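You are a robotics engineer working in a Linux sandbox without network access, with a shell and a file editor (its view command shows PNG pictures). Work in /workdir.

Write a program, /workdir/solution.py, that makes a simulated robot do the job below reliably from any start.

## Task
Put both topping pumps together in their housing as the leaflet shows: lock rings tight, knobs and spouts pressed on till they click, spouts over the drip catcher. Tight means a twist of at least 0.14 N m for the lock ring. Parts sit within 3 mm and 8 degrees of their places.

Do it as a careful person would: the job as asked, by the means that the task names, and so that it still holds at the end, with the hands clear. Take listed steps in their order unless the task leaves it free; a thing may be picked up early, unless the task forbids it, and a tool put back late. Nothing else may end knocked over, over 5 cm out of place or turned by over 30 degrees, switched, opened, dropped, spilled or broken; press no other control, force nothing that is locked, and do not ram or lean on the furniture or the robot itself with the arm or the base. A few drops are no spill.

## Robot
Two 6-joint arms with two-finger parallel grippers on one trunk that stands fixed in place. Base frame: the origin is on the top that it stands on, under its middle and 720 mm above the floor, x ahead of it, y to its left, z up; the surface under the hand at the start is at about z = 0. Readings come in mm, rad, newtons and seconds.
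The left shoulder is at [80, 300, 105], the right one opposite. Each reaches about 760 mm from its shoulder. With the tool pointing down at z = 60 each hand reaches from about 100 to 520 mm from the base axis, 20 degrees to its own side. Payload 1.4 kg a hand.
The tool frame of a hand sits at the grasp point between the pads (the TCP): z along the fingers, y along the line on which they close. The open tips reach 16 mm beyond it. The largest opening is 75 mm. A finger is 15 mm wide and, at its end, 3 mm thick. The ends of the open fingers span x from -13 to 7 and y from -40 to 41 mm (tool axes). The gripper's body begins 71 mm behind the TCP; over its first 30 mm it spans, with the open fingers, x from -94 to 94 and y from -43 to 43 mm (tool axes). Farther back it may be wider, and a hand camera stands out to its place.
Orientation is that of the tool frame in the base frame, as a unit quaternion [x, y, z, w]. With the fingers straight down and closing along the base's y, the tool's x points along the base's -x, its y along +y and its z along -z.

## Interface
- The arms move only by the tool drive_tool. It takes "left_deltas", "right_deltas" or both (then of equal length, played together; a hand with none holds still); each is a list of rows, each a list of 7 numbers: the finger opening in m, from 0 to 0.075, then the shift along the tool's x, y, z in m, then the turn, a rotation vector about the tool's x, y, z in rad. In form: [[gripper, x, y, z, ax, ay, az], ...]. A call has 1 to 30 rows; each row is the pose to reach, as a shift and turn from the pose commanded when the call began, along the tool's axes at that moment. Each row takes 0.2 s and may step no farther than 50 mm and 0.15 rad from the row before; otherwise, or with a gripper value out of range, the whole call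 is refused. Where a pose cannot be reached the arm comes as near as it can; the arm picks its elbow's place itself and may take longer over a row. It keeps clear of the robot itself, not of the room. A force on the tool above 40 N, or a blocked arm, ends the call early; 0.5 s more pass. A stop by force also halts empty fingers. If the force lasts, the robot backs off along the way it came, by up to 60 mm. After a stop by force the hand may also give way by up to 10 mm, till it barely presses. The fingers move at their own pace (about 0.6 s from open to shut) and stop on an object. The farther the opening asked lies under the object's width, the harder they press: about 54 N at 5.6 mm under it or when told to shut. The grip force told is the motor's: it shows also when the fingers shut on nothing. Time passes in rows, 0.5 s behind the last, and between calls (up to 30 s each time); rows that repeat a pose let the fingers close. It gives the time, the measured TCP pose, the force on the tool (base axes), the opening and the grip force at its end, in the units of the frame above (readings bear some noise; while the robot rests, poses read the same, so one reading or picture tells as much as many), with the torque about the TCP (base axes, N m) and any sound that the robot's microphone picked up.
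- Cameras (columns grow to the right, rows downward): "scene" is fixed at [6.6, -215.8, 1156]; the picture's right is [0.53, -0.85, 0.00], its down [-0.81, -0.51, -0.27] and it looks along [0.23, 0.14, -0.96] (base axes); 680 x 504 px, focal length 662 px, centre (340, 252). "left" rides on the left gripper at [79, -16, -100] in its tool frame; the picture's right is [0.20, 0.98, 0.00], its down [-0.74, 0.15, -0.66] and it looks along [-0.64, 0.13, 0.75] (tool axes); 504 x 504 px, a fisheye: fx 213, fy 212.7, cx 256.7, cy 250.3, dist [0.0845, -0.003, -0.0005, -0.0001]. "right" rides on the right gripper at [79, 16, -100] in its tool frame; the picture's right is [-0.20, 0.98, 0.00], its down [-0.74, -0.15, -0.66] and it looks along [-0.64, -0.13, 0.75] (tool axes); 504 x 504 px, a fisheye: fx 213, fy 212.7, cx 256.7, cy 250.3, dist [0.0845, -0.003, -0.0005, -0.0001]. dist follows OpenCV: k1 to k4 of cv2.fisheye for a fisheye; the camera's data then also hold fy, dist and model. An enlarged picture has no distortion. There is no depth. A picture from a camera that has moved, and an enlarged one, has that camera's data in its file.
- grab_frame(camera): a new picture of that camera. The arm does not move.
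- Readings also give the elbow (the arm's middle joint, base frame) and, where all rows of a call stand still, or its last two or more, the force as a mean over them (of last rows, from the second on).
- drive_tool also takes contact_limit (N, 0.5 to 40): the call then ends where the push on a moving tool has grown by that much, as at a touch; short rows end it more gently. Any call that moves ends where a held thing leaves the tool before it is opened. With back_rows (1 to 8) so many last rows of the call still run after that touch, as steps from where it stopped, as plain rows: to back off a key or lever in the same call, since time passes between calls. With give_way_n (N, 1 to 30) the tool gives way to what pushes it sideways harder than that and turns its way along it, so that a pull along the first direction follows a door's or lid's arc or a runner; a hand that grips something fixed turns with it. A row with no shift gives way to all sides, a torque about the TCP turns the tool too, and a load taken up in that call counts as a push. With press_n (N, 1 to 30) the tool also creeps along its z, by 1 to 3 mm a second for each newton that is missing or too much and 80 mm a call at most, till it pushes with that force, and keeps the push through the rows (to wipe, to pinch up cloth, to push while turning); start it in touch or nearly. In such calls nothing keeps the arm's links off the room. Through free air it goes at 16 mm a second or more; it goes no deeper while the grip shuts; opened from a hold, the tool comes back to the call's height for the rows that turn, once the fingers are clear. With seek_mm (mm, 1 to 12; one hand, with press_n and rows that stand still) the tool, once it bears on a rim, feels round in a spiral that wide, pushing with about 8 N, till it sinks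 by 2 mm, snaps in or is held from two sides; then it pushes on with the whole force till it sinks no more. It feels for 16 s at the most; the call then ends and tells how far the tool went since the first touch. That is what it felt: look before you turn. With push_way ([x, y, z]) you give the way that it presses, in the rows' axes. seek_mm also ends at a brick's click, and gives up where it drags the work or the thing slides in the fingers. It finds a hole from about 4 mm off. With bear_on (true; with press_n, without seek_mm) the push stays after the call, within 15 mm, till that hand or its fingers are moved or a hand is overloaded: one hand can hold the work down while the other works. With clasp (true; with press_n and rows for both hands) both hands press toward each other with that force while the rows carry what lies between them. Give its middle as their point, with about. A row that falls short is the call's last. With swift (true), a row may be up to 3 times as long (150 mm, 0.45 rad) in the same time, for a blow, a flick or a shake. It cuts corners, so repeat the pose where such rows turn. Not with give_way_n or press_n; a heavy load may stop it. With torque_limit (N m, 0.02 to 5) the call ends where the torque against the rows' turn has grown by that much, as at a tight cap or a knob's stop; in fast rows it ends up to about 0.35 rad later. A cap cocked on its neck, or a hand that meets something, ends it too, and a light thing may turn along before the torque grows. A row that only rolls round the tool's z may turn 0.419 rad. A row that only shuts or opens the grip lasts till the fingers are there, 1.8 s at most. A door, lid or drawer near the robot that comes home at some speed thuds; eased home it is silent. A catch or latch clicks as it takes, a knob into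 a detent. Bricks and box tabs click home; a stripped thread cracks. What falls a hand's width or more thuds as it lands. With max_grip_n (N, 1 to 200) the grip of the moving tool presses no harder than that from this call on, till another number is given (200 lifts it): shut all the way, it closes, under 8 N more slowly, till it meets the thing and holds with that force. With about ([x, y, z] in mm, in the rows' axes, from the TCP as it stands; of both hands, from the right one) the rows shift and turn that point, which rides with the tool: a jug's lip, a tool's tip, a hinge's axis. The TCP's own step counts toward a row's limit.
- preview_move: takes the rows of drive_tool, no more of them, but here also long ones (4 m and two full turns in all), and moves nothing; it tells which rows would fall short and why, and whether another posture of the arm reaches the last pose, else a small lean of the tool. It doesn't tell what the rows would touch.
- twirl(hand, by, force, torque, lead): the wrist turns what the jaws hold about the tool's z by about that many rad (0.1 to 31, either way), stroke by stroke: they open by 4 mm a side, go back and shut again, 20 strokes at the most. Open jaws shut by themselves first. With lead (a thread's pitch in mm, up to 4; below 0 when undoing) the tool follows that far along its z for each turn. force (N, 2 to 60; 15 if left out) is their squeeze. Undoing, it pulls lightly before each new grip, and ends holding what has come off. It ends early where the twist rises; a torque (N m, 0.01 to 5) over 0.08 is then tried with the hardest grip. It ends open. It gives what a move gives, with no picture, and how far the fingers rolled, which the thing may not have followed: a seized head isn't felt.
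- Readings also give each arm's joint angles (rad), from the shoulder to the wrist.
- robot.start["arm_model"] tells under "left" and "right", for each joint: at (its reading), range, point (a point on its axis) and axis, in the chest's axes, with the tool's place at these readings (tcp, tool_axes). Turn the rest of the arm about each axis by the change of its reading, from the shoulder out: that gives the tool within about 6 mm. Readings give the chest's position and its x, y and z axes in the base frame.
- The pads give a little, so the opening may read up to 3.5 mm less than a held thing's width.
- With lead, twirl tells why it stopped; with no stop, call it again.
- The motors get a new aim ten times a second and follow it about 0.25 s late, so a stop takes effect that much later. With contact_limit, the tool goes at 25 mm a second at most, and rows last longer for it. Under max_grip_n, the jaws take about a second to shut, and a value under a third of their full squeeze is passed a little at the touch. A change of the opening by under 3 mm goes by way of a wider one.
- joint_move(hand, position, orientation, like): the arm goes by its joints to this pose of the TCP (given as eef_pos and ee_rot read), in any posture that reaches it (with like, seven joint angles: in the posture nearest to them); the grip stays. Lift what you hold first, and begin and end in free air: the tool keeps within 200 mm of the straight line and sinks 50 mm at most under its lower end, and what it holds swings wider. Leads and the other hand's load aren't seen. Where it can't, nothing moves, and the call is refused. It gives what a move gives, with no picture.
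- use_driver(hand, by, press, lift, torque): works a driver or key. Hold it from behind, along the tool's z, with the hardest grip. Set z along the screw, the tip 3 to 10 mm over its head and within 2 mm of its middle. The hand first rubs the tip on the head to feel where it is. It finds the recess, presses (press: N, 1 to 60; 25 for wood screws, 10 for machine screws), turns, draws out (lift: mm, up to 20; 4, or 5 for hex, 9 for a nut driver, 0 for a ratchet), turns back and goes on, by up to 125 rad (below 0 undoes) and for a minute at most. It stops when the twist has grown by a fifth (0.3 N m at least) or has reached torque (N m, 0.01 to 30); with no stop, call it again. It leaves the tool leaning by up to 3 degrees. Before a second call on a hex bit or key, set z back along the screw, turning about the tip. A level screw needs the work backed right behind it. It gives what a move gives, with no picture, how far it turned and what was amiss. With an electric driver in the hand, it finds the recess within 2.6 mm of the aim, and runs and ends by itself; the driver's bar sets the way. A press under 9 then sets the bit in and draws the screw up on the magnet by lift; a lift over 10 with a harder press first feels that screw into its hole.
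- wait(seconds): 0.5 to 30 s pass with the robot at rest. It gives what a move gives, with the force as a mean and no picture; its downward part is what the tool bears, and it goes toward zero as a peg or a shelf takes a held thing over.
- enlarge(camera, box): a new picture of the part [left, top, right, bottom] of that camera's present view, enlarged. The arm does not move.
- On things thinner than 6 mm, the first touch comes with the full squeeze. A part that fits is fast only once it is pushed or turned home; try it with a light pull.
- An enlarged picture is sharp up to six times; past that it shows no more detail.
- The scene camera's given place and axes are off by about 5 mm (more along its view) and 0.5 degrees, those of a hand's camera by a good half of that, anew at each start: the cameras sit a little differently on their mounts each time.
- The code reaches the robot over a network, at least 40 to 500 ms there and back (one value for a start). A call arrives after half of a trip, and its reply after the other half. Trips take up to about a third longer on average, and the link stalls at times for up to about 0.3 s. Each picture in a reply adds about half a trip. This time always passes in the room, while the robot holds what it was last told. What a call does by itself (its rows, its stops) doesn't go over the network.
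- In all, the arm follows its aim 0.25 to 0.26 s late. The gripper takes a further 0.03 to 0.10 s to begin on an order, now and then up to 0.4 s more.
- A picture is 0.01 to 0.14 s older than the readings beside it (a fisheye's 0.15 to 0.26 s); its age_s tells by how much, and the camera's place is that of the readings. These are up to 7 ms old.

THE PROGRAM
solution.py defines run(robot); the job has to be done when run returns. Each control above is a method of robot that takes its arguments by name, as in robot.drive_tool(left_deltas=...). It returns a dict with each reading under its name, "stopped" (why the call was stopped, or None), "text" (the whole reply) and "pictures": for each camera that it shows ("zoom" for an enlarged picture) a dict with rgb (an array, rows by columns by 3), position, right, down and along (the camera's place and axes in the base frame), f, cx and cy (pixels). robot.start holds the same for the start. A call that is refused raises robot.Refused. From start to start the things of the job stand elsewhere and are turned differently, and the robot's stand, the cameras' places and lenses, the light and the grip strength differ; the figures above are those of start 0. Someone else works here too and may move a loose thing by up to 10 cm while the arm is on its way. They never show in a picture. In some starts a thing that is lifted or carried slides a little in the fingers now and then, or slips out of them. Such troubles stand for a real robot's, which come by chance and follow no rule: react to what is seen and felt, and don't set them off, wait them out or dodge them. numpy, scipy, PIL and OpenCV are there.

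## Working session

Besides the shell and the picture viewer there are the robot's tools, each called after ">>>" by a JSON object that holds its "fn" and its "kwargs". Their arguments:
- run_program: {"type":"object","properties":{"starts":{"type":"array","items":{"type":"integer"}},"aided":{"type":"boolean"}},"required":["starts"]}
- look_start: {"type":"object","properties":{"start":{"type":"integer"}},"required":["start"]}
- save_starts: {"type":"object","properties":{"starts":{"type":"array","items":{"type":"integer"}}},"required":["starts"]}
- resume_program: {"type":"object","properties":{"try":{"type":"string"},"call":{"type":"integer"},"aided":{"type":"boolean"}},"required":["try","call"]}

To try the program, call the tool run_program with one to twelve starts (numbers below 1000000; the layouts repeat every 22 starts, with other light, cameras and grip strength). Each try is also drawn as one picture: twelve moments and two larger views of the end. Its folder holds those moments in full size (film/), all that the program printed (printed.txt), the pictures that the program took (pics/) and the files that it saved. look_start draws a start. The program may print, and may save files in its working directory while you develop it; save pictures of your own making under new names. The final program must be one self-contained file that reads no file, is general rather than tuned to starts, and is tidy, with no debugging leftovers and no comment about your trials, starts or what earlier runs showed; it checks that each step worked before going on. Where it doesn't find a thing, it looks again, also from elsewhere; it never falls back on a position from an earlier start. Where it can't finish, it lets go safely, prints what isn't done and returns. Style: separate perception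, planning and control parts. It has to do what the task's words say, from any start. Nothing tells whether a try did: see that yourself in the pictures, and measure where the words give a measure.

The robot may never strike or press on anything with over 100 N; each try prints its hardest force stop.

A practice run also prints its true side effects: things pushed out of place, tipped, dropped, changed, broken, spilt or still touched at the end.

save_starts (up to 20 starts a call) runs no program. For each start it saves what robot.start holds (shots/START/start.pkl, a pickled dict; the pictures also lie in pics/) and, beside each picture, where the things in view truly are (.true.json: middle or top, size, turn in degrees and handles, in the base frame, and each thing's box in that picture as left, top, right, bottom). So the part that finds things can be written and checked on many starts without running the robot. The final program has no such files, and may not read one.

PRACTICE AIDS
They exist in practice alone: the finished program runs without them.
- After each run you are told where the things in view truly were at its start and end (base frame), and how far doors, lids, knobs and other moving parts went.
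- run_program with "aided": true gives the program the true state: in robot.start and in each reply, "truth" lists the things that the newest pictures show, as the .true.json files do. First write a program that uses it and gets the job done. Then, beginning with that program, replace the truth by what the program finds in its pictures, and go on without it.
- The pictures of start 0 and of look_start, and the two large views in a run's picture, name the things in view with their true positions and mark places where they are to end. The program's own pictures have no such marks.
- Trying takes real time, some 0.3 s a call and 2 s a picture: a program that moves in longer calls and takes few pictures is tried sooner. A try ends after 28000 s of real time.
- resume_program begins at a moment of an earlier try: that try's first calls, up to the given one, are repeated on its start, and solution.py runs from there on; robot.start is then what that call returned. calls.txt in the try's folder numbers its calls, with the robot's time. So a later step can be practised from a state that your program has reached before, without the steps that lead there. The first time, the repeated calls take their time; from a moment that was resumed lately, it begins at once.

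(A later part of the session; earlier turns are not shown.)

```bash
cd /workdir && cat src/0_models.py src/1_perception.py
```

```text
"""Puts two topping pumps together in their housing.

The file has five parts:
  MODELS      rigid motions, the arms' kinematics and the shapes of the things
  PERCEPTION  a small network finds marks (corners, tips, mouths) in each picture; one adjustment over
              all pictures places the things and calibrates the cameras and the arms
  PLANNING    grasps, set-downs for a new grip, and paths that keep clear of everything
  CONTROL     the calls to the robot
  TASK        the leaflet's steps, each one checked before the next
The network's weights stand at the end. Lengths are in mm and angles in rad.
"""
import base64
import heapq
import lzma
from dataclasses import dataclass, field, replace
from functools import cache

import cv2
import numpy as np
from scipy.linalg import block_diag
from scipy.spatial.transform import Rotation

# ======================================================================================================
# MODELS
# ======================================================================================================

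inv, norm, PI = np.linalg.inv, np.linalg.norm, np.pi
X, Y, Z = 0, 1, 2
UP = np.array([0.0, 0.0, 1.0])


def unit(v):
    return v / (norm(v, axis=-1, keepdims=True) + 1e-12)


def rigid(rotation=np.eye(3), position=(0, 0, 0)):
    """A 4 x 4 pose, or a stack of them."""
    rotation, position = np.asarray(rotation), np.asarray(position)
    pose = np.zeros(np.broadcast_shapes(rotation.shape[:-2], position.shape[:-1]) + (4, 4))
    pose[..., :3, :3], pose[..., :3, 3], pose[..., 3, 3] = rotation, position, 1
    return pose


def shift(x=0.0, y=0.0, z=0.0):
    return rigid(position=np.stack(np.broadcast_arrays(x, y, z), -1))


def turn(axis, angle):
    pose = rigid(position=np.zeros(np.shape(angle) + (3,)))
    i, j = (axis + 1) % 3, (axis + 2) % 3
    pose[..., i, i] = pose[..., j, j] = np.cos(angle)
    pose[..., j, i], pose[..., i, j] = np.sin(angle), -np.sin(angle)
    return pose


def to_pose(step):
    """The pose for a shift and a rotation vector, six numbers in all."""
    return rigid(Rotation.from_rotvec(step[..., 3:]).as_matrix(), step[..., :3])


def to_step(pose):
    return np.concatenate([pose[..., :3, 3], Rotation.from_matrix(pose[..., :3, :3]).as_rotvec()], -1)


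def nudged(pose, step):
    """The pose after a step in base axes, turning about its own origin."""
    return rigid(to_pose(step)[..., :3, :3] @ pose[:3, :3], pose[:3, 3] + step[..., :3])


def step_between(start, end):
    """The step for which nudged(start, step) is end."""
    return to_step(rigid(end[..., :3, :3] @ start[:3, :3].T, end[..., :3, 3] - start[:3, 3]))


def close_to(pose, other, distance, angle):
    step = step_between(pose, other)
    return norm(step[:3]) < distance and norm(step[3:]) < angle


def carry(pose, points):
    """Points (n x 3) taken through a pose, or through each of a stack."""
    return points @ np.swapaxes(pose[..., :3, :3], -1, -2) + pose[..., None, :3, 3]


def divided(path, parts):
    """A path with each leg cut into so many parts."""
    return np.vstack([np.linspace(a, b, parts, endpoint=False) for a, b in zip(path, path[1:])] + [path[-1]])


def levelling(direction):
    """The shortest turn that brings a direction upright."""
    axis = np.cross(direction, UP) + [1e-9, 0, 0]
    return to_pose(np.r_[0, 0, 0, axis / norm(axis) * np.arctan2(norm(axis), direction[Z])])


def lean(pose):
    """The angle between a pose's z and the vertical."""
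    return np.arccos(np.clip(pose[..., Z, Z], -1, 1))


# ---- The arms

HANDS = ("left", "right")
OTHER = {"left": "right", "right": "left"}
MIRROR = {"left": -1, "right": 1}
SHOULDER = {"left": np.array([60, 300, 105.1]), "right": np.array([60, -300, 105.1])}
LINKS = [(Y, (20, 0, 0)), (Y, (0, 0, 264)), (Y, (-60, 0, 245)), (X, (0, 0, 74)), (Z, (0, 0, 0))]
WRIST_TO_TCP = np.array([44, 0, 166.35])
JOINT_RANGE = {"left": np.array([[-3.02, -1.536, 0.035, -1.536, -1.536, -2.059],
                                 [2.58, 2.059, 3.054, 1.536, 1.536, 2.059]]),
               "right": np.array([[-2.58, -1.536, 0.035, -1.536, -1.536, -2.059],
                                  [3.02, 2.059, 3.054, 1.536, 1.536, 2.059]])}
JOINT_AXES = [Z] + [axis for axis, _ in LINKS]
JOINT_STIFFNESS = np.array([80, 80, 80, 10, 10, 10]) * 1e3   # N mm per rad
FULL_OPENING = 75.0


def mirrored(hand, joints):
    """Joint angles of the right arm, or their mirror image for the left one."""
    side = MIRROR[hand]
    return np.asarray(joints, float) * [side, 1, 1, 1, side, side]


def link_poses(hand, joints, flaws=np.eye(4)):
    """The poses of the six links and of the tool; flaws tell how each sits amiss on the one before."""
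    seats = rigid(position=[SHOULDER[hand], *(offset for _, offset in LINKS), WRIST_TO_TCP]) @ flaws
    poses = [np.eye(4)]
    for i, axis in enumerate(JOINT_AXES):
        poses.append(poses[-1] @ seats[..., i, :, :] @ turn(axis, joints[..., i]))
    return poses[1:] + [poses[-1] @ seats[..., 6, :, :]]


def tool_pose(hand, joints):
    return link_poses(hand, joints)[-1]


def joint_give(hand, joints, force):
    """How far the soft joints give under a force at the TCP."""
    *links, tool = link_poses(hand, joints)
    return np.stack([np.cross(link[..., :3, axis], (tool - link)[..., :3, 3]) @ force
                     for link, axis in zip(links, JOINT_AXES)], -1) / JOINT_STIFFNESS


def solve_joints(hand, tool):
    """Joint angles for tool poses, with the elbow up; NaN beyond reach."""
    wrist = tool[..., :3, 3] - tool[..., :3, :3] @ WRIST_TO_TCP - SHOULDER[hand]
    swing = np.arctan2(wrist[..., Y], wrist[..., X])
    local = turn(Z, -swing) @ tool
    pitch = np.arctan2(local[..., X, Z], local[..., Z, Z]) % (2 * PI)
    out = np.hypot(wrist[..., X], wrist[..., Y]) - 20 - 74 * np.sin(pitch)
    up = wrist[..., Z] - 74 * np.cos(pitch)
    upper, fore = 264, np.hypot(245, 60)
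    with np.errstate(invalid="ignore"):
        bend = np.arccos((out ** 2 + up ** 2 - upper ** 2 - fore ** 2) / (2 * upper * fore))
    shoulder = np.arctan2(out, up) - np.arctan2(fore * np.sin(bend), upper + fore * np.cos(bend))
    elbow = bend + np.arctan2(60, 245)
    return np.stack([swing, shoulder, elbow, pitch - shoulder - elbow, np.arcsin(np.clip(-local[..., Y, Z], -1, 1)),
                     np.arctan2(local[..., Y, X], local[..., Y, Y])], -1)


def joint_room(hand, joints):
    """How far the tightest joint is from the end of its range; below zero where it is out of reach."""
    low, high = JOINT_RANGE[hand]
    return np.nan_to_num(np.minimum(joints - low, high - joints).min(-1), nan=-1)


# ---- The things. Each has its origin at its foot and z up; the front (tray, socket, nozzle) is at -y.

def block(x0, x1, y0, y1, z0, z1, rounding=0.0):
    """A solid: its middle, its half sizes and the radius of its upright edges."""
    return [(x0 + x1) / 2, (y0 + y1) / 2, (z0 + z1) / 2, abs(x1 - x0) / 2, (y1 - y0) / 2, (z1 - z0) / 2, rounding]


def post(radius, z0, z1, x=0.0, y=0.0):
    return block(x - radius, x + radius, y - radius, y + radius, z0, z1, radius)


def tub(x, y, height, wall):
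    """The floor and the walls of an open box."""
    return ([block(-x, x, -y, y, 0, wall, 3.5), block(2 - x, x - 2, y - wall, y, 0, height),
             block(2 - x, x - 2, -y, wall - y, 0, height)]
            + [block(side * x, side * (x - wall), 2 - y, y - 2, 0, height) for side in (-1, 1)])


def solid_distance(points, solids):
    """The distance from each point to the nearest of these solids; below zero inside."""
    solids = solids.astype("f4")[..., None]
    x, y, z = (abs(points[:, i].astype("f4") - solids[:, i]) - solids[:, 3 + i] for i in (X, Y, Z))

    def corner(a, b):
        return np.sqrt(np.maximum(a, 0) ** 2 + np.maximum(b, 0) ** 2) + np.minimum(np.maximum(a, b), 0)

    return corner(corner(x + solids[:, 6], y + solids[:, 6]) - solids[:, 6], z).min(0)


def corners(name, x, ys, z):
    return [(name, (side * x, y, z)) for side in (-1, 1) for y in ys]


MARKS = ["ball", "spring end", "rod tip", "piston", "ring top", "ring foot", "brown cap", "knob foot", "red cap",
         "stub", "collar", "first bend", "second bend", "nozzle", "neck", "socket", "barrel foot", "lid front",
         "lid back", "jar rim", "jar foot", "catcher corner", "outer corner", "inner corner", "tray corner",
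         "brown label", "red label", "board corner", "cup", "ball seat", "spring peg", "plunger seat", "spout seat",
         "spout rest", "step 1", "step 4", "step 7", "step 10", "plan view", "fingertip"]


class Shape:
    """A kind of thing: the marks seen on it, its solids, and the directions that are up when it rests.

    symmetry tells how many turns about z look alike (0: all). A flat thing never leaves the table's plane."""

    def __init__(self, count, marks, solids, rests=((0, 0, 1),), symmetry=1, flat=False):
        self.count, self.symmetry, self.flat = count, symmetry, flat
        self.mark_ids = np.array([MARKS.index(name) for name, _ in marks])
        self.marks = np.array([point for _, point in marks], float)
        self.solids = np.array(solids, float)
        self.rests = unit(np.array(rests, float))
        around = turn(Z, (np.arange(16) + 0.01) * PI / 8)[:, :2, X]
        self.hull = np.vstack([s[:3] + np.c_[np.sign(around) * (s[3:5] - s[6]) + around * s[6], np.full(16, z)]
                               for s in self.solids for z in (-s[5], s[5])])
        self.middle = (self.hull.min(0) + self.hull.max(0)) / 2
        self.radius = norm(self.hull - self.middle, axis=1).max()

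    def nearest_rest(self, pose):
        """The resting direction that is most nearly up at this pose, in base axes."""
        rests = self.rests
        if self.symmetry == 0:
            rests = carry(turn(Z, np.arctan2(pose[Z, Y], pose[Z, X])), rests)
        rests = rests @ pose[:3, :3].T
        return rests[rests[:, Z].argmax()]


def board_shape(side):
    holders = [("cup", -48, 91, 22, 30), ("ball seat", -88, -112, 9, 12), ("spring peg", -34, -112, 8, 24),
               ("plunger seat", 26, -112, 18, 13), ("spout seat", 88, -48, 10, 20), ("spout rest", 88, -110, 13, 43)]
    return Shape(1, corners("board corner", 109, (-139, 139), 7.5) + [(n, (side * x, y, z)) for n, x, y, _, z in holders],
                 [block(-110, 110, -140, 140, 0, 8)] + [post(r, 8, z + 1, side * x, y) for _, x, y, r, z in holders],
                 flat=True)


def knob_shape(cap):
    return Shape(1, [(cap, (0, 0, 26)), ("knob foot", (0, 0, 0))], [post(9, 0, 12), post(18, 12, 25)],
                 rests=[(0, 0, 1), (1, 0, 0), (0, 0, -1)], symmetry=0)


SHAPES = {
    "housing": Shape(1, corners("outer corner", 100, (-33.7, 99), 82) + corners("inner corner", 82.2, (-24, 88.9), 82)
                     + corners("tray corner", 100, (-99,), 10.7)
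                     + [("brown label", (-51.9, -34, 57.1)), ("red label", (51.9, -34, 57.1))],
                     [block(-100, 100, -33.7, 99, 0, 82), block(-100, 100, -99, -33.7, 0, 10.7)], flat=True),
    "left board": board_shape(-1),
    "right board": board_shape(1),
    "leaflet": Shape(1, [("step 1", (-200.6, 46.4, 252.9)), ("step 4", (200.6, 46.4, 252.9)), ("step 7", (2, 0.2, 169.7)),
                         ("step 10", (-98.9, -46.6, 85.5)), ("plan view", (103, -45.2, 87.9))],
                     [block(-212, 212, -97 + z * 0.556, 100, 0, z + 12) for z in range(0, 284, 12)], flat=True),
    "jar": Shape(2, corners("jar rim", 27.3, (-53.3, 53.3), 100) + corners("jar foot", 27.5, (-53.7, 53.7), 0.5),
                 tub(29, 55, 100, 2.2), rests=[(0, 0, 1), (1, 0, 0), (-1, 0, 0)], symmetry=2),
    "body": Shape(2, [("neck", (0, 0, 114)), ("socket", (0, -54.3, 102)), ("barrel foot", (0, 0, 0))]
                  + corners("lid front", 31, (-73.1,), 90.5) + corners("lid back", 31, (41,), 90.5),
                  [post(16.7, 0, 114), block(-31, 31, -73.1, 41, 88, 90.5), block(-26, 26, -68, 36, 81, 88),
                   post(9.4, 90, 102, y=-54.3), block(-4.5, 4.5, -59, 0, 37, 81)]),
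    "ball": Shape(2, [("ball", (0, 0, 8))], [post(5, 0, 16), post(8, 3, 13)], symmetry=0),
    "spring": Shape(2, [("spring end", (0, 0, 1)), ("spring end", (0, 0, 69))], [post(11.8, 0, 70)],
                    rests=[(0, 0, 1), (1, 0, 0)], symmetry=0),
    "plunger": Shape(2, [("rod tip", (0, 0, 84)), ("piston", (0, 0, 11.8))], [post(12.5, 0, 12), post(5, 12, 84)],
                     rests=[(0, 0, 1), (1, 0, -0.105)], symmetry=0),
    "ring": Shape(2, [("ring top", (0, 0, 17.6)), ("ring foot", (0, 0, 0))], [post(23.5, 0, 17.6)],
                  rests=[(0, 0, 1), (1, 0, 0), (0, 0, -1)], symmetry=0),
    "brown knob": knob_shape("brown cap"),
    "red knob": knob_shape("red cap"),
    "spout": Shape(2, [("stub", (0, 0, 0)), ("collar", (0, 0, 17.6)), ("first bend", (0, 0, 48.3)),
                       ("second bend", (0, -62.1, 48.3)), ("nozzle", (0, -62.1, 29.2))],
                   [post(4.5, 0, 11), post(8.5, 10.6, 24.6), post(6, 24, 48), block(-6, 6, -63, 1, 42.3, 54.3),
                    post(6, 29.2, 48, y=-62.1)], rests=[(1, 0.01, -0.1), (-1, 0.01, -0.1)]),
    "catcher": Shape(1, corners("catcher corner", 88.3, (-24.3, 24.3), 19), tub(90, 26, 19, 2), symmetry=2),
}
LIFT = 45.0   # a part is lifted straight off the table by this much


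@dataclass(eq=False)
class Thing:
    kind: str
    pose: np.ndarray
    since: int = 0               # the first picture that shows it where it is now
    belief: tuple = None         # (pose, spread): what is known of its place without pictures
    fitted: bool = False         # it has been put into the housing
    hand: str = None             # the hand that holds it
    in_hand: np.ndarray = None   # its pose in that hand's tool frame
    width: float = 0.0           # between the fingers that hold it
    lift: float = LIFT           # how far it must rise to come free
    screwed: float = 0.0         # how far a ring has been turned on
    failed_grasps: list = field(default_factory=list)
    stopovers: tuple = ()        # the places where it is planned to get a new grip

    @property
    def shape(self):
        return SHAPES[self.kind]

    @property
    def middle(self):
        return self.pose[:3, :3] @ self.shape.middle + self.pose[:3, 3]


# ======================================================================================================
# PERCEPTION
# ======================================================================================================

class Detector:
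    """A U-shaped network that finds the marks in a picture that is free of local stretch."""

    LAYERS = [(3, 12, 16), (3, 64, 32), (3, 32, 48), (1, 192, 64), (3, 64, 32), (3, 32, 64), (1, 256, 64),
              (3, 64, 48), (3, 48, 64), (1, 256, 48), (3, 48, 32), (3, 32, 48), (1, 48, 256), (3, 64, 48),
              (3, 48, 64), (1, 64, 256), (3, 64, 32), (3, 32, 64), (3, 64, 32), (3, 32, 64), (1, 64, 192),
              (3, 48, 32), (3, 32, 48), (1, 48, 96), (1, 96, len(MARKS)), (1, 96, 4 * len(MARKS))]
< truncated lines 315-668 >
...    view.matches.pop(thing, None)

    def forget(self, thing):
        self.loosen(thing)
        self.memory.eliminate(thing)
        self.things.remove(thing)

    def shelves(self):
        """The surfaces above the table that a part may lie on: each a pose and a solid."""
        return ([(board.pose, board.shape.solids[0]) for board in self.all("left board") + self.all("right board")]
                + [(body.pose, body.shape.solids[1]) for body in self.all("body") if body.fitted])

    def floor(self, points):
        """The height of what is under each point."""
        height = np.zeros(points.shape[:-1])
        for pose, solid in self.shelves():
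            over = (abs(carry(inv(pose), points)[..., :2] - solid[:2]) < solid[3:5]).all(-1)
            height[over] = pose[Z, 3] + solid[Z] + solid[3 + Z]
        return height

    def resting(self, shape):
        """The prior of a loose thing: it touches what is under it, and mostly rests in one of its usual ways."""
        def prior(pose):
            hull = carry(pose, shape.hull)
            foot = hull[hull[:, Z] < hull[:, Z].min() + 1]
            floors = self.floor(np.vstack([foot + (x, y, 0) for x in (-4, 4) for y in (-4, 4)])) * (not shape.flat)
            drops = floors - foot[:, Z].mean()
            rows = np.vstack([lever(foot - pose[:3, 3]).mean(0)[Z], np.eye(6)[3:5]])
            values = np.r_[drops[abs(drops).argmin()], np.cross(shape.nearest_rest(pose), UP)[:2]]
            tilt = 1e-4 if len(shape.marks) == 1 else np.hypot(0.008, norm(values[1:]) / 1.8)
            spread = np.array([0.02, 1e-4, 1e-4] if shape.flat else [np.hypot(0.5, min(values[0], 0) / 1.8), tilt, tilt])
            return rows / spread[:, None], values / spread
        return prior

    def prior(self, thing):
        return near_to(*thing.belief) if thing.belief else self.resting(thing.shape)

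    def landmarks(self, view):
        """The marks of all things that stood still since this view: owners, numbers, kinds of mark, places."""
        things = [thing for thing in self.things if thing.since <= view.number and not thing.hand]
        return (np.array([thing for thing in things for _ in thing.shape.marks], object),
                np.array([i for thing in things for i in range(len(thing.shape.marks))], int),
                np.array([mark for thing in things for mark in thing.shape.mark_ids], int),
                np.vstack([carry(thing.pose, thing.shape.marks) for thing in things] + [np.zeros((0, 3))]))

    def locate(self, view):
        """Sets a view's pose from the calibration; gives its slopes by the shared and the view's own values."""
        camera = self.cameras[view.camera]
        values = np.r_[camera.values, view.own]
        values = np.vstack([values, values + 1e-4 * np.eye(len(values))])
        poses = camera.pose(view, values[:, :-6], values[:, -6:])
        view.pose = poses[0]
        return step_between(poses[0], poses[1:]).T / 1e-4

    def register(self, view):
        """Matches a view's marks to the known things, however unsure the camera's pose still is."""
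        view.own, view.matches = np.zeros(6), {}
        slopes = self.locate(view)
        doubt = slopes[:, :-6] @ self.doubt[view.camera] @ slopes[:, :-6].T + 2 * slopes[:, -6:] @ slopes[:, -6:].T
        doubt += np.diag([1] * 3 + [1e-5] * 3)
        _, _, marks, points = self.landmarks(view)
        seen = view.sightings()
        i, j = np.nonzero(marks[:, None] == seen["mark"])
        levers = lever(points[i] - view.pose[:3, 3])
        near = agreement(points[i], seen[j], 1.3 * np.sqrt(np.einsum("nij,jk,nik->n", levers, doubt, levers))) > 0.1
        points, seen, levers = points[i[near]], seen[j[near]], levers[near]
        if len(points) < 3:
            return
        weigh, error = ray_errors(points, seen, 1e3)
        rows = weigh @ levers
        normal, pull = 3e5 * np.swapaxes(rows, 1, 2) @ rows, 3e5 * np.einsum("nij,ni->nj", rows, error)
        picks = self.random.choice(len(points), (400, 3), p=seen["trust"] / seen["trust"].sum())
        steps = np.linalg.solve(normal[picks].sum(1) + inv(doubt), pull[picks].sum(1)[..., None])[..., 0]
        steps[0] = 0
        poses = nudged(view.pose, steps)
        votes = agreement(carry(view.pose @ inv(poses), points), seen, 2.5) @ seen["trust"]
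        view.pose = poses[np.argmax(votes - 0.1 * ((steps @ inv(doubt)) * steps).sum(1))]
        self.match(view, 3)
        view.own = np.linalg.lstsq(slopes[:, -6:], step_between(poses[0], view.pose))[0]

    def match(self, view, slack=1.5):
        owners, numbers, marks, points = self.landmarks(view)
        i, j, _ = best_pairs(points, marks, placed(view.seen, view.pose), slack)
        view.matches = {thing: (numbers[i][owners[i] == thing], j[owners[i] == thing])
                        for thing in dict.fromkeys(owners[i])}

    def adjust(self, rounds=3):
        """Bundle adjustment of the things, the calibration and each view, matching the marks anew each round."""
        for slack in np.linspace(1, 0, rounds):
            system = self.memory.extended(self.views)
            for name, camera in self.cameras.items():
                system.add([name], np.eye(len(camera.values)), -camera.values)
            for thing in self.things:
                system.add([thing], np.diag([0.01] * 3 + [1] * 3), np.zeros(6))
                if thing.shape.symmetry == 0:
                    system.add([thing], np.r_[0, 0, 0, 1e3 * thing.pose[:3, Z]][None], np.zeros(1))
                if not thing.hand:
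                    system.add([thing], *self.prior(thing)(thing.pose))
            for view in self.views:
                self.add_equations(system, view, slack)
            doubt = inv(system.normal)
            step = doubt @ system.pull
            self.memory.pull -= self.memory.normal @ step[:len(self.memory.pull)]
            for name, camera in self.cameras.items():
                columns = system.columns([name])
                camera.values, self.doubt[name] = camera.values + step[columns], doubt[np.ix_(columns, columns)]
            for thing in self.things:
                thing.pose = nudged(thing.pose, step[system.columns([thing])])
            for view in self.views:
                view.own = view.own + step[system.columns([view])]
                self.locate(view)
                self.match(view, 1.5 + slack)

    def add_equations(self, system, view, slack):
        """A view's equations in its camera's values, its own, and the steps of the things that it shows."""
        system.add([view], np.eye(6), -view.own)
        if view.opening is not None:
            system.add([view.camera], *self.cameras[view.camera].fingertip_equations(view))
        if not view.matches:
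            return
        slopes = self.locate(view)
        points = [carry(thing.pose, thing.shape.marks[i]) for thing, (i, _) in view.matches.items()]
        seen = placed(view.seen[np.concatenate([j for _, j in view.matches.values()])], view.pose)
        weigh, error = ray_errors(np.vstack(points), seen, slack)
        by_thing = block_diag(*[lever(p - thing.pose[:3, 3]).reshape(-1, 6) for p, thing in zip(points, view.matches)])
        rows = np.concatenate([-lever(np.vstack(points) - view.pose[:3, 3]) @ slopes,
                               by_thing.reshape(len(seen), 3, -1)], -1)
        system.add([view.camera, view, *view.matches], (weigh @ rows).reshape(3 * len(seen), -1), -error.ravel())

    def propose(self, kind, sightings):
        """The best place for a resting thing of this kind among these sightings, and its support."""
        shape = SHAPES[kind]
        sightings = sightings[np.isin(sightings["mark"], shape.mark_ids)]
        best = None, 0.0
        if sightings["trust"].sum() < enough_support(shape):
            return best
        turns, odds = trial_turns(kind)
        marks = carry(turns, shape.marks)
        heights = marks[..., Z] - carry(turns, shape.hull)[..., Z].min(1, keepdims=True)
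        i, j = np.nonzero(shape.mark_ids[:, None] == sightings["mark"])
        groups = np.flatnonzero(np.diff(i, prepend=-1) | np.diff(sightings["view"][j], prepend=-1))
        seeds = sightings[sightings["ray"][:, Z] < -0.1]
        trials = []
        for seed in seeds[np.argsort(seeds["ray"][:, Z] - 3 * seeds["trust"])[:8]]:
            for level in {3.0, LID_LEVEL if self.floor(at_height(seed, np.array([LID_LEVEL + 10])))[0] > 50 else 3.0}:
                for k in np.flatnonzero(shape.mark_ids == seed["mark"]):
                    origins = at_height(seed, heights[:, k] + level) - marks[:, k]
                    agree = agreement(marks[:, i] + origins[:, None], sightings[j], 4 + shape.radius / 12)
                    votes = np.maximum.reduceat(agree * sightings["trust"][j], groups, axis=1).sum(1)
                    votes *= odds * on_table(origins)
                    trials.append((votes.max(), shift(*origins[votes.argmax()]) @ turns[votes.argmax()]))
        for votes, pose in sorted(trials, key=lambda trial: -trial[0])[:3]:
            if votes > 0.4 * enough_support(shape):
                pose, support = fit_pose(shape, pose, sightings, self.resting(shape))
                varied = len(support) < 3 or (support > 0.2).sum() >= (5 if len(support) > 8 else 3)
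                if varied and support.sum() > max(best[1] * 1.05, enough_support(shape)) and not self.occupied(shape, pose):
                    best = pose, support.sum()
        return best

    def occupied(self, shape, pose):
        """Whether a thing with this pose would lie within one of another kind."""
        middle = carry(pose, shape.middle[None])
        return any(solid_distance(carry(inv(other.pose), middle), other.shape.solids)[0] < (other.shape.radius < 80)
                   for other in self.things if other.shape is not shape and not (shape.flat or other.shape.flat))

    def discover(self, views, kinds=SHAPES):
        """Adds the things that are still missing, as far as these views show them."""
        for kind in kinds:
            while kind in self.missing():
                pose, _ = self.propose(kind, sightings_in(views))
                if pose is None:
                    break
                self.things.append(Thing(kind, pose, views[0].number))
                self.memory = self.memory.extended(self.things[-1:])
                for view in views:
                    self.match(view, 3)

    def revise(self, views):
        """Follows the things that these views show somewhere else than before. Gives them."""
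        moved = []
        for thing in self.things:
            if thing.fitted or thing.hand or not any(view.covers(thing.middle) for view in views):
                continue
            seen = sightings_in(views, thing)
            seen = seen[np.isin(seen["mark"], thing.shape.mark_ids)]
            seen = seen[norm(np.cross(thing.middle - seen["origin"], seen["ray"]), axis=1) < 140 + 2 * thing.shape.radius]
            to_beat = 1.5 * support_for(thing, views) + 0.3
            if seen["trust"].sum() < to_beat:
                continue
            pose, support = self.propose(thing.kind, seen)
            if support > to_beat and norm(carry(pose, thing.shape.middle[None]) - thing.middle) < 140 + thing.shape.radius:
                motion = pose @ inv(thing.pose)
                for part in self.things:
                    if part.fitted and thing.kind == "housing":
                        self.loosen(part, motion @ part.pose, SEATED, views[0].number)
                self.loosen(thing, pose, since=views[0].number)
                moved.append(thing)
                for view in views:
                    self.match(view, 3)
        return moved

    def follow(self, part, views, prior):
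        """Fits a part that is near where it is expected, though not on the table."""
        seen = sightings_in(views, part)
        near, near_support = fit_pose(part.shape, part.pose, seen, prior, (4, 4, 3, 2, 1.5, 1.5))
        far, far_support = fit_pose(part.shape, part.pose, seen, prior, FAR_SLACKS)
        part.pose = far if far_support.sum() > 1.3 * near_support.sum() + 0.5 else near
        for view in views:
            i, j, _ = best_pairs(carry(part.pose, part.shape.marks), part.shape.mark_ids, placed(view.seen, view.pose), 3)
            if part.hand:
                view.seen = np.delete(view.seen, j)
            self.match(view)

    def astray(self, part, seat, play, views, evidence):
        """The pose of a part that these views show off its seat with so much evidence, or None."""
        shape, seen = part.shape, sightings_in(views, part)
        seen = seen[norm(np.cross(part.middle - seen["origin"], seen["ray"]), axis=1) < 250]
        seated = fit_pose(shape, seat, seen, near_to(seat, np.array(SEATED) / 10), (0.6 * play,))[1].sum()
        near, near_support = fit_pose(shape, seat, seen, near_to(seat, ADRIFT), FAR_SLACKS)
        for pose, support in sorted([(near, near_support.sum() + 0.3), self.propose(part.kind, seen)], key=lambda p: -p[1]):
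            if support > 1.6 * seated + evidence:
                return pose
        return None


LID_LEVEL = 113.0
FAR_SLACKS = (20, 20, 14, 10, 8, 5, 3, 2, 1.5, 1.5)
# How far a part in the housing may be from where it is expected: three shifts and three turns.
SEATED = (1.5, 1.5, 1.0, 0.01, 0.01, 0.02)
SCREWED = (1.5, 1.5, 3.0, 0.01, 0.01, 0.02)
SWIVELLING = (1.5, 1.5, 1.0, 0.01, 0.01, 0.5)
ADRIFT = (5.0, 5.0, 5.0, 0.1, 0.1, 0.1)


def sightings_in(views, of=None):
    return np.concatenate([view.sightings(of) for view in views])


def support_for(thing, views):
    """About how many of its marks these views show where they should be."""
    support = 0.0
    for view in views:
        seen = view.sightings(thing)
        _, j, agree = best_pairs(carry(thing.pose, thing.shape.marks), thing.shape.mark_ids, seen, 1.5)
        support += agree @ seen["trust"][j]
    return support


def at_height(sighting, heights):
    return sighting["origin"] + np.outer((heights - sighting["origin"][Z]) / sighting["ray"][Z], sighting["ray"])


def enough_support(shape):
    return min(0.65 * len(shape.marks), 2.2)


def on_table(points):
    return (points[..., X] > -150) & (points[..., X] < 700) & (abs(points[..., Y]) < 900)


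@cache
def trial_turns(kind):
    """Orientations to try for a thing, and how much each is to be expected."""
    shape = SHAPES[kind]
    ups = list(shape.rests)
    if len(shape.marks) == 1:
        return np.eye(4)[None], np.ones(1)
    if not shape.flat:
        ups += [(turn(Z, side) @ turn(Y, tilt))[:3, Z] for tilt in (0.1, 0.45, 0.9, 1.35, 1.8, 2.25)
                for side in np.arange(1 if shape.symmetry == 0 else 10) * PI / 5]
    turns = turn(Z, np.arange(24) * PI / 12) @ np.array([levelling(up) for up in ups])[:, None]
    odds = [0.65 if i >= len(shape.rests) else 1 if up[Z] == ups[0][Z] else 0.8 for i, up in enumerate(ups)]
    return turns.reshape(-1, 4, 4), np.repeat(odds, 24)
```

```bash
cd /workdir && sed -n 1,370p src/1_perception.py
```

```text
# ======================================================================================================
# PERCEPTION
# ======================================================================================================

class Detector:
    """A U-shaped network that finds the marks in a picture that is free of local stretch."""

    LAYERS = [(3, 12, 16), (3, 64, 32), (3, 32, 48), (1, 192, 64), (3, 64, 32), (3, 32, 64), (1, 256, 64),
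              (3, 64, 48), (3, 48, 64), (1, 256, 48), (3, 48, 32), (3, 32, 48), (1, 48, 256), (3, 64, 48),
              (3, 48, 64), (1, 64, 256), (3, 64, 32), (3, 32, 64), (3, 64, 32), (3, 32, 64), (1, 64, 192),
              (3, 48, 32), (3, 32, 48), (1, 48, 96), (1, 96, len(MARKS)), (1, 96, 4 * len(MARKS))]

    def __init__(self):
        data, at, self.layers = lzma.decompress(base64.b64decode(WEIGHTS)), 0, []
        for size, inputs, outputs in self.LAYERS:
            count = size * size * inputs * outputs
            scale, bias = np.frombuffer(data, "<f4", 2 * outputs, at).reshape(2, -1)
            weights = np.frombuffer(data, "i1", count, at + 8 * outputs).reshape(-1, outputs)
            self.layers.append((size, weights * scale, bias))
            at += 8 * outputs + count

    def features(self, rgb):
        layers = iter(self.layers)

        def linear(x):
            size, weights, bias = next(layers)
            h, w = x.shape[:2]
            if size == 3:
                padded = np.pad(x, ((1, 1), (1, 1), (0, 0)))
                x = np.lib.stride_tricks.sliding_window_view(padded, (3, 3, x.shape[2]))
            return (x.reshape(h * w, -1) @ weights + bias).reshape(h, w, -1)

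        def layer(x):
            return np.maximum(linear(x), 0)

        def refine(x):
            return x + linear(layer(x / np.sqrt((x * x).mean(2, keepdims=True) + 0.05)))

        def fold(x):
            h, w = x.shape[0] // 2, x.shape[1] // 2
            return x.reshape(h, 2, w, -1).swapaxes(1, 2).reshape(h, w, -1)

        def unfold(x):
            h, w = x.shape[:2]
            return x.reshape(h, w, 2, -1).swapaxes(1, 2).reshape(2 * h, 2 * w, -1)

        fine = layer(layer(fold(layer(fold((np.sqrt(rgb.astype("f4") / 255 + 0.03) - 0.7) * 4)))))
        middle = refine(linear(fold(fine)))
        coarse = refine(linear(fold(middle)))
        coarse = refine(coarse + unfold(linear(refine(linear(fold(coarse))))))
        middle = refine(refine(middle + unfold(linear(coarse))))
        fine = fine + unfold(linear(middle))
        features = layer(fine + linear(layer(fine)))
        return features, linear(features)

    def find(self, rgb):
        """For each mark seen: its number, pixel, pixel error, mm per pixel and likelihood."""
        features, heat = self.features(np.pad(rgb, ((0, -rgb.shape[0] % 32), (0, -rgb.shape[1] % 32), (0, 0)), "edge"))
        heat = 1 / (1 + np.exp(-heat.clip(-30, 30)))
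        mass = heat[1:, 1:] + heat[1:, :-1] + heat[:-1, 1:] + heat[:-1, :-1]
        row, column, mark = np.nonzero((mass > 0.2) & (mass == cv2.dilate(mass, np.ones((3, 3)))))
        rows, columns = row[:, None] + [0, 0, 1, 1], column[:, None] + [0, 1, 0, 1]
        _, weights, bias = self.layers[-1]
        out = (features[rows, columns] @ weights + bias).reshape(-1, 4, len(MARKS), 4)[np.arange(len(mark)), :, mark]
        out[..., :2] += np.stack([columns, rows], -1)
        total = mass[row, column, mark]
        out = (out * heat[rows, columns, mark[:, None], None]).sum(1) / total[:, None]
        return mark, out[:, :2] * 4 + 1.5, 0.05 + np.exp(out[:, 2]), np.exp(out[:, 3]), np.minimum(total, 1)


SIGHTING = np.dtype([("mark", int), ("view", int), ("origin", float, 3), ("ray", float, 3), ("blur", float),
                     ("range", float), ("trust", float)])


def camera_pose(picture):
    axes = np.array([picture["right"], picture["down"], picture["along"]]).T
    return rigid(Rotation.from_matrix(axes).as_matrix(), picture["position"])


def lens_radius(picture, angle):
    """How far from the picture's centre, in focal lengths, a ray at this angle to the axis lands."""
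    if picture.get("model") == "fisheye":
        return angle * (1 + sum(k * angle ** (2 * i + 2) for i, k in enumerate(picture["dist"])))
    return np.tan(np.minimum(angle, 1.5))


def lens(picture):
    return np.array([picture["f"], picture.get("fy", picture["f"])]), np.array([picture["cx"], picture["cy"]]) - 0.5


def pixels_of(picture, points):
    focal, centre = lens(picture)
    angle = np.arctan2(norm(points[..., :2], axis=-1), points[..., Z])
    return centre + focal * unit(points[..., :2]) * lens_radius(picture, angle)[..., None]


def rays_of(picture, pixels):
    focal, centre = lens(picture)
    plane, angles = (pixels - centre) / focal, np.linspace(0, 1.5, 1500)
    angle = np.interp(norm(plane, axis=-1), lens_radius(picture, angles), angles)[..., None]
    return np.concatenate([unit(plane) * np.sin(angle), np.cos(angle)], -1)


def in_picture(picture, points, border=0):
    pixels = pixels_of(picture, points)
    inside = (pixels > border) & (pixels < np.array(picture["rgb"].shape[1::-1]) - 1 - border)
    return inside.all(-1) & (unit(points)[..., Z] > 0.45 + border / 250)


def unstretched(picture):
    """The picture as a stereographic fisheye would show it, so that a ball is round everywhere."""
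    if picture.get("model") == "fisheye":
        return picture
    height, width = picture["rgb"].shape[:2]
    out = dict(picture, model="fisheye", dist=[1 / 12, 1 / 120])
    outline = pixels_of(out, rays_of(picture, np.mgrid[0:width:9j, 0:height:9j].reshape(2, -1).T))
    out["cx"], out["cy"] = [picture["cx"], picture["cy"]] - outline.min(0)
    grid = np.stack(np.meshgrid(*[np.arange(int(n)) for n in np.ptp(outline, axis=0)]), -1)
    out["rgb"] = cv2.remap(picture["rgb"], pixels_of(picture, rays_of(out, grid)).astype("f4"), None,
                           cv2.INTER_CUBIC, borderMode=cv2.BORDER_REPLICATE)
    return out


class View:
    """One picture: its marks as rays, and where the camera stood."""

    def __init__(self, number, camera, picture, detector, joints, opening):
        self.number, self.camera, self.picture = number, camera, picture
        self.joints, self.opening = joints, opening
        self.given = self.pose = camera_pose(picture)
        self.own = np.zeros(6)   # what the calibration leaves unexplained, in standard deviations
        self.matches = {}        # thing -> (its marks, their sightings)
        round_picture = unstretched(picture)
        mark, pixel, error, scale, trust = detector.find(round_picture["rgb"])
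        seen = np.zeros(len(mark), SIGHTING)
        seen["mark"], seen["view"], seen["trust"], seen["ray"] = mark, number, trust, rays_of(round_picture, pixel)
        pixel_angle = (1 + seen["ray"][:, Z]) / 2 / picture["f"]
        seen["blur"], seen["range"] = 1.6 * error * pixel_angle / np.sqrt(trust), scale / pixel_angle
        self.seen = seen[in_picture(picture, seen["ray"], 4)]

    def sightings(self, of=None):
        """In base axes: the marks that no thing accounts for, and those of the given one."""
        free = np.ones(len(self.seen), bool)
        for thing, (_, sightings) in self.matches.items():
            free[sightings] = thing is of
        return placed(self.seen[free], self.pose)

    def covers(self, point):
        return in_picture(self.picture, carry(inv(self.pose), point[None]), 15)[0]


def placed(sightings, pose):
    sightings = sightings.copy()
    sightings["origin"], sightings["ray"] = carry(pose, sightings["origin"]), sightings["ray"] @ pose[:3, :3].T
    return sightings


def agreement(points, sightings, slack):
    """From 0 to 1: how well each point lies on its sighting's ray, at the distance that its size suggests."""
    offset = points - sightings["origin"]
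    along = np.maximum((offset * sightings["ray"]).sum(-1), 1)
    aside = ((offset ** 2).sum(-1) - along ** 2) / (slack ** 2 + (2 * sightings["blur"] * along) ** 2)
    return np.exp(-0.5 * aside - 0.5 * (np.log(along / sightings["range"]) / 0.3) ** 4)


def lever(offsets):
    """How points at these offsets move under a small step of their frame (n x 3 x 6)."""
    return np.concatenate([np.broadcast_to(np.eye(3), (len(offsets), 3, 3)), np.cross(offsets[:, None], np.eye(3))], -1)


def ray_errors(points, sightings, slack=0.0):
    """The matrices that weigh a point's distance from its ray, less for strays, and those distances."""
    offset, ray = points - sightings["origin"], sightings["ray"]
    spread = np.sqrt((sightings["blur"] * norm(offset, axis=1)) ** 2 + 0.25 ** 2 + slack ** 2)
    weigh = (np.eye(3) - ray[:, :, None] * ray[:, None]) / spread[:, None, None]
    weigh /= np.sqrt(1 + ((weigh @ offset[..., None]) ** 2).sum(1, keepdims=True) / 5)
    return weigh, (weigh @ offset[..., None])[..., 0]


def best_pairs(points, marks, sightings, slack):
    """Points and sightings that are each other's best match, and how well they agree."""
    if not len(sightings) or not len(points):
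        return np.zeros(0, int), np.zeros(0, int), np.zeros(0)
    table = agreement(points[:, None], sightings, slack) * (marks[:, None] == sightings["mark"])
    i, j = np.nonzero((table > 0.05) & (table == table.max(0)) & (table == table.max(1, keepdims=True)))
    return i, j, table[i, j]


def fit_pose(shape, pose, sightings, prior, slacks=(8, 8, 5, 3, 2, 1.5, 1.5)):
    """Fits a thing to sightings, with prior(pose) giving further equations. Gives the pose and each mark's support."""
    sightings = sightings[np.isin(sightings["mark"], shape.mark_ids)]
    by_view = [sightings[sightings["view"] == view] for view in np.unique(sightings["view"])]
    for slack in slacks:
        points, (rows, values), support = carry(pose, shape.marks), prior(pose), np.zeros(len(shape.marks))
        for seen in by_view:
            i, j, agree = best_pairs(points, shape.mark_ids, seen, slack)
            weigh, error = ray_errors(points[i], seen[j], (slack - 1.5) / 3)
            rows = np.vstack([rows, (weigh @ lever(points[i] - pose[:3, 3])).reshape(-1, 6)])
            values = np.r_[values, -error.ravel()]
            support[i] += agree * seen["trust"][j]
        pose = nudged(pose, np.linalg.solve(rows.T @ rows + np.diag([1e-3] * 3 + [2] * 3), rows.T @ values))
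    return pose, support


def near_to(expected, spread):
    """The prior that a pose lies within the given spreads of the expected one."""
    return lambda pose: (np.diag(1 / np.array(spread)), step_between(pose, expected) / spread)


def gripped(tool, in_hand):
    """The prior of a held part: it sits in the fingers as before, unless it is clearly seen to have slid."""
    def prior(pose):
        implied = pose @ inv(in_hand)
        error = to_step(inv(tool) @ implied)
        rows = np.kron(np.eye(2), tool[:3, :3].T) @ np.vstack([lever((implied - pose)[None, :3, 3])[0], np.eye(6)[3:]])
        spread = np.hypot([2, 1, 2, 0.015, 0.03, 0.02], error / 2)
        return rows / spread[:, None], -error / spread
    return prior


class SceneCamera:
    """How the fixed camera differs from its given place."""
    SPREAD = np.array([8, 8, 12, 0.012, 0.012, 0.012])

    def __init__(self):
        self.values = np.zeros(6)

    def pose(self, view, values, own):
        return view.given @ to_pose((values + 0.002 * own) * self.SPREAD)


class HandCamera:
    """How an arm and its camera differ from their readings."""
    SPREAD = np.array([[0.02, 0.02, 0.02, 0.04, 0.04, 0.04],       # each joint's zero,
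                       [0.01, 0.01, 0.01, 0.01, 0.01, 0.01],       # the error that grows with its angle,
                       [0.0, 0.1, 0.1, 0.1, 0.1, 0.1],             # and its sag;
                       [3, 3, 3, 0.007, 0.007, 0.007],             # the seats of the camera,
                       [5, 5, 4, 0.006, 0.006, 0.006]]             # of the shoulder,
                      + [[0.5] * 3 + [0.002] * 3] * 6)             # and of the other links and the tool
    PLAY = np.array([0.0015, 0.0015, 0.0015, 0.003, 0.003, 0.003])
    MIDDLE = np.array([0, 0.3, 1.5, 1.0, 0, 0])

    def __init__(self, hand, mount):
        self.hand, self.given_mount, self.values = hand, mount, np.zeros(self.SPREAD.size)

    def errors(self, values):
        return values.reshape(values.shape[:-1] + (-1, 6)) * self.SPREAD

    @property
    def mount(self):
        return self.given_mount @ to_pose(self.errors(self.values)[3])

    def links(self, joints, values=None, own=0):
        """Where the links and the tool truly are at these readings."""
        errors = self.errors(self.values if values is None else values)
        zero, growth, sag = np.moveaxis(errors[..., :3, :], -2, 0)
        true = joints + zero + growth * (joints - self.MIDDLE) + sag * self.burden(joints) + own * self.PLAY
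        flaws = to_pose(errors[..., 4:, :].reshape(-1, 6)).reshape(errors.shape[:-2] + (7, 4, 4))
        return link_poses(self.hand, true, flaws)

    @staticmethod
    def burden(joints):
        """The arm's own weight on each joint, to scale."""
        upper, fore, hand = np.moveaxis(np.cumsum(joints[..., 1:4], -1), -1, 0)
        wrist = np.sin(hand) * (0.5 + 0.5 * np.cos(joints[..., 4]))
        elbow = wrist + 3.5 * np.sin(fore - 0.24)
        return np.stack([0 * hand, (elbow + 6 * np.sin(upper)) / 80, elbow / 80, wrist / 10,
                         0.05 * np.cos(hand) * np.sin(joints[..., 4]), 0 * hand], -1)

    def pose(self, view, values, own):
        return self.links(view.joints, values, own)[-1] @ self.given_mount @ to_pose(self.errors(values)[..., 3, :])

    def fingertip_equations(self, view):
        """What the fingertips in a view tell about the camera's seat."""
        tips = np.outer([-1, 1], [0, view.opening / 2 + 1.2, 0]) + [0, 0, 16]
        seen = placed(view.seen, self.mount)
        i, j, _ = best_pairs(tips, np.full(2, MARKS.index("fingertip")), seen, 3)
        weigh, error = ray_errors(tips[i], seen[j], 1)
        rows = np.zeros((3 * len(i),) + self.SPREAD.shape)
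        slopes = -weigh @ lever(tips[i] - self.mount[:3, 3]) @ np.kron(np.eye(2), self.mount[:3, :3])
        rows[:, 3] = slopes.reshape(-1, 6) * self.SPREAD[3]
        return rows.reshape(-1, self.SPREAD.size), -error.ravel()

    def solve(self, tools):
        """The readings at which the tool truly has these poses."""
        joints = wanted = solve_joints(self.hand, tools)
        for _ in range(3):
            joints = joints + wanted - solve_joints(self.hand, self.links(joints)[-1])
        return joints


class Equations:
    """Normal equations in the steps of several unknowns, each known by a key."""

    def __init__(self, sizes):
        self.sizes, total = dict(sizes), sum(sizes.values())
        self.normal, self.pull = np.zeros((total, total)), np.zeros(total)

    def columns(self, keys):
        ends = dict(zip(self.sizes, np.cumsum(list(self.sizes.values()))))
        return np.concatenate([np.arange(ends[key] - self.sizes[key], ends[key]) for key in keys])

    def extended(self, keys):
        """A copy with a further pose among its unknowns for each key."""
        other, n = Equations(self.sizes | dict.fromkeys(keys, 6)), len(self.pull)
        other.normal[:n, :n], other.pull[:n] = self.normal, self.pull
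        return other

    def add(self, keys, rows, values):
        columns = self.columns(keys)
        self.normal[np.ix_(columns, columns)] += rows.T @ rows
        self.pull[columns] += rows.T @ values

    def eliminate(self, key):
        """Takes an unknown out, and keeps what it tells about the others."""
        gone, kept = self.columns([key]), self.columns([other for other in self.sizes if other is not key])
        tie = self.normal[np.ix_(gone, kept)]
        gain = np.linalg.solve(self.normal[np.ix_(gone, gone)] + 1e-4 * np.eye(6), tie).T
        self.normal, self.pull = self.normal[np.ix_(kept, kept)] - gain @ tie, self.pull[kept] - gain @ self.pull[gone]
        self.normal = (self.normal + self.normal.T) / 2
        del self.sizes[key]


class World:
    """All that the pictures have shown: where the things are, and where the cameras and hands truly were."""

    def __init__(self, mounts):
        self.detector = Detector()
        self.cameras = {"scene": SceneCamera(), **{hand: HandCamera(hand, mounts[hand]) for hand in HANDS}}
        self.doubt = {name: np.eye(len(camera.values)) for name, camera in self.cameras.items()}
        self.memory = Equations({name: len(camera.values) for name, camera in self.cameras.items()})
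        self.things, self.views, self.count = [], [], 0
        self.random = np.random.default_rng(0)

    def all(self, kind):
        return [thing for thing in self.things if thing.kind == kind]

    def missing(self):
        return [kind for kind, shape in SHAPES.items() if len(self.all(kind)) < shape.count]

    def add_view(self, camera, picture, joints=None, opening=None):
        view = View(self.count, camera, picture, self.detector, joints, opening)
        self.count += 1
        self.views.append(view)
        self.register(view)
        return view

    def remember(self, keep=0):
        """Boils all but the newest views down to equations."""
        while len(self.views) > keep:
            view = self.views.pop(0)
            self.memory = self.memory.extended([view])
            self.add_equations(self.memory, view, 0.3)
            self.memory.eliminate(view)

    def loosen(self, thing, pose=None, spread=None, since=None):
        """The thing has moved, or may have: earlier pictures no longer hold it. Without a spread it rests."""
        self.memory.add([thing], *self.prior(thing)(thing.pose))
        self.memory.eliminate(thing)
        self.memory = self.memory.extended([thing])
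        thing.pose = thing.pose if pose is None else pose
        thing.belief = spread and (thing.pose, spread)
        thing.since = self.count if since is None else since
        for view in self.views:
            view.matches.pop(thing, None)

    def forget(self, thing):
        self.loosen(thing)
        self.memory.eliminate(thing)
        self.things.remove(thing)
```

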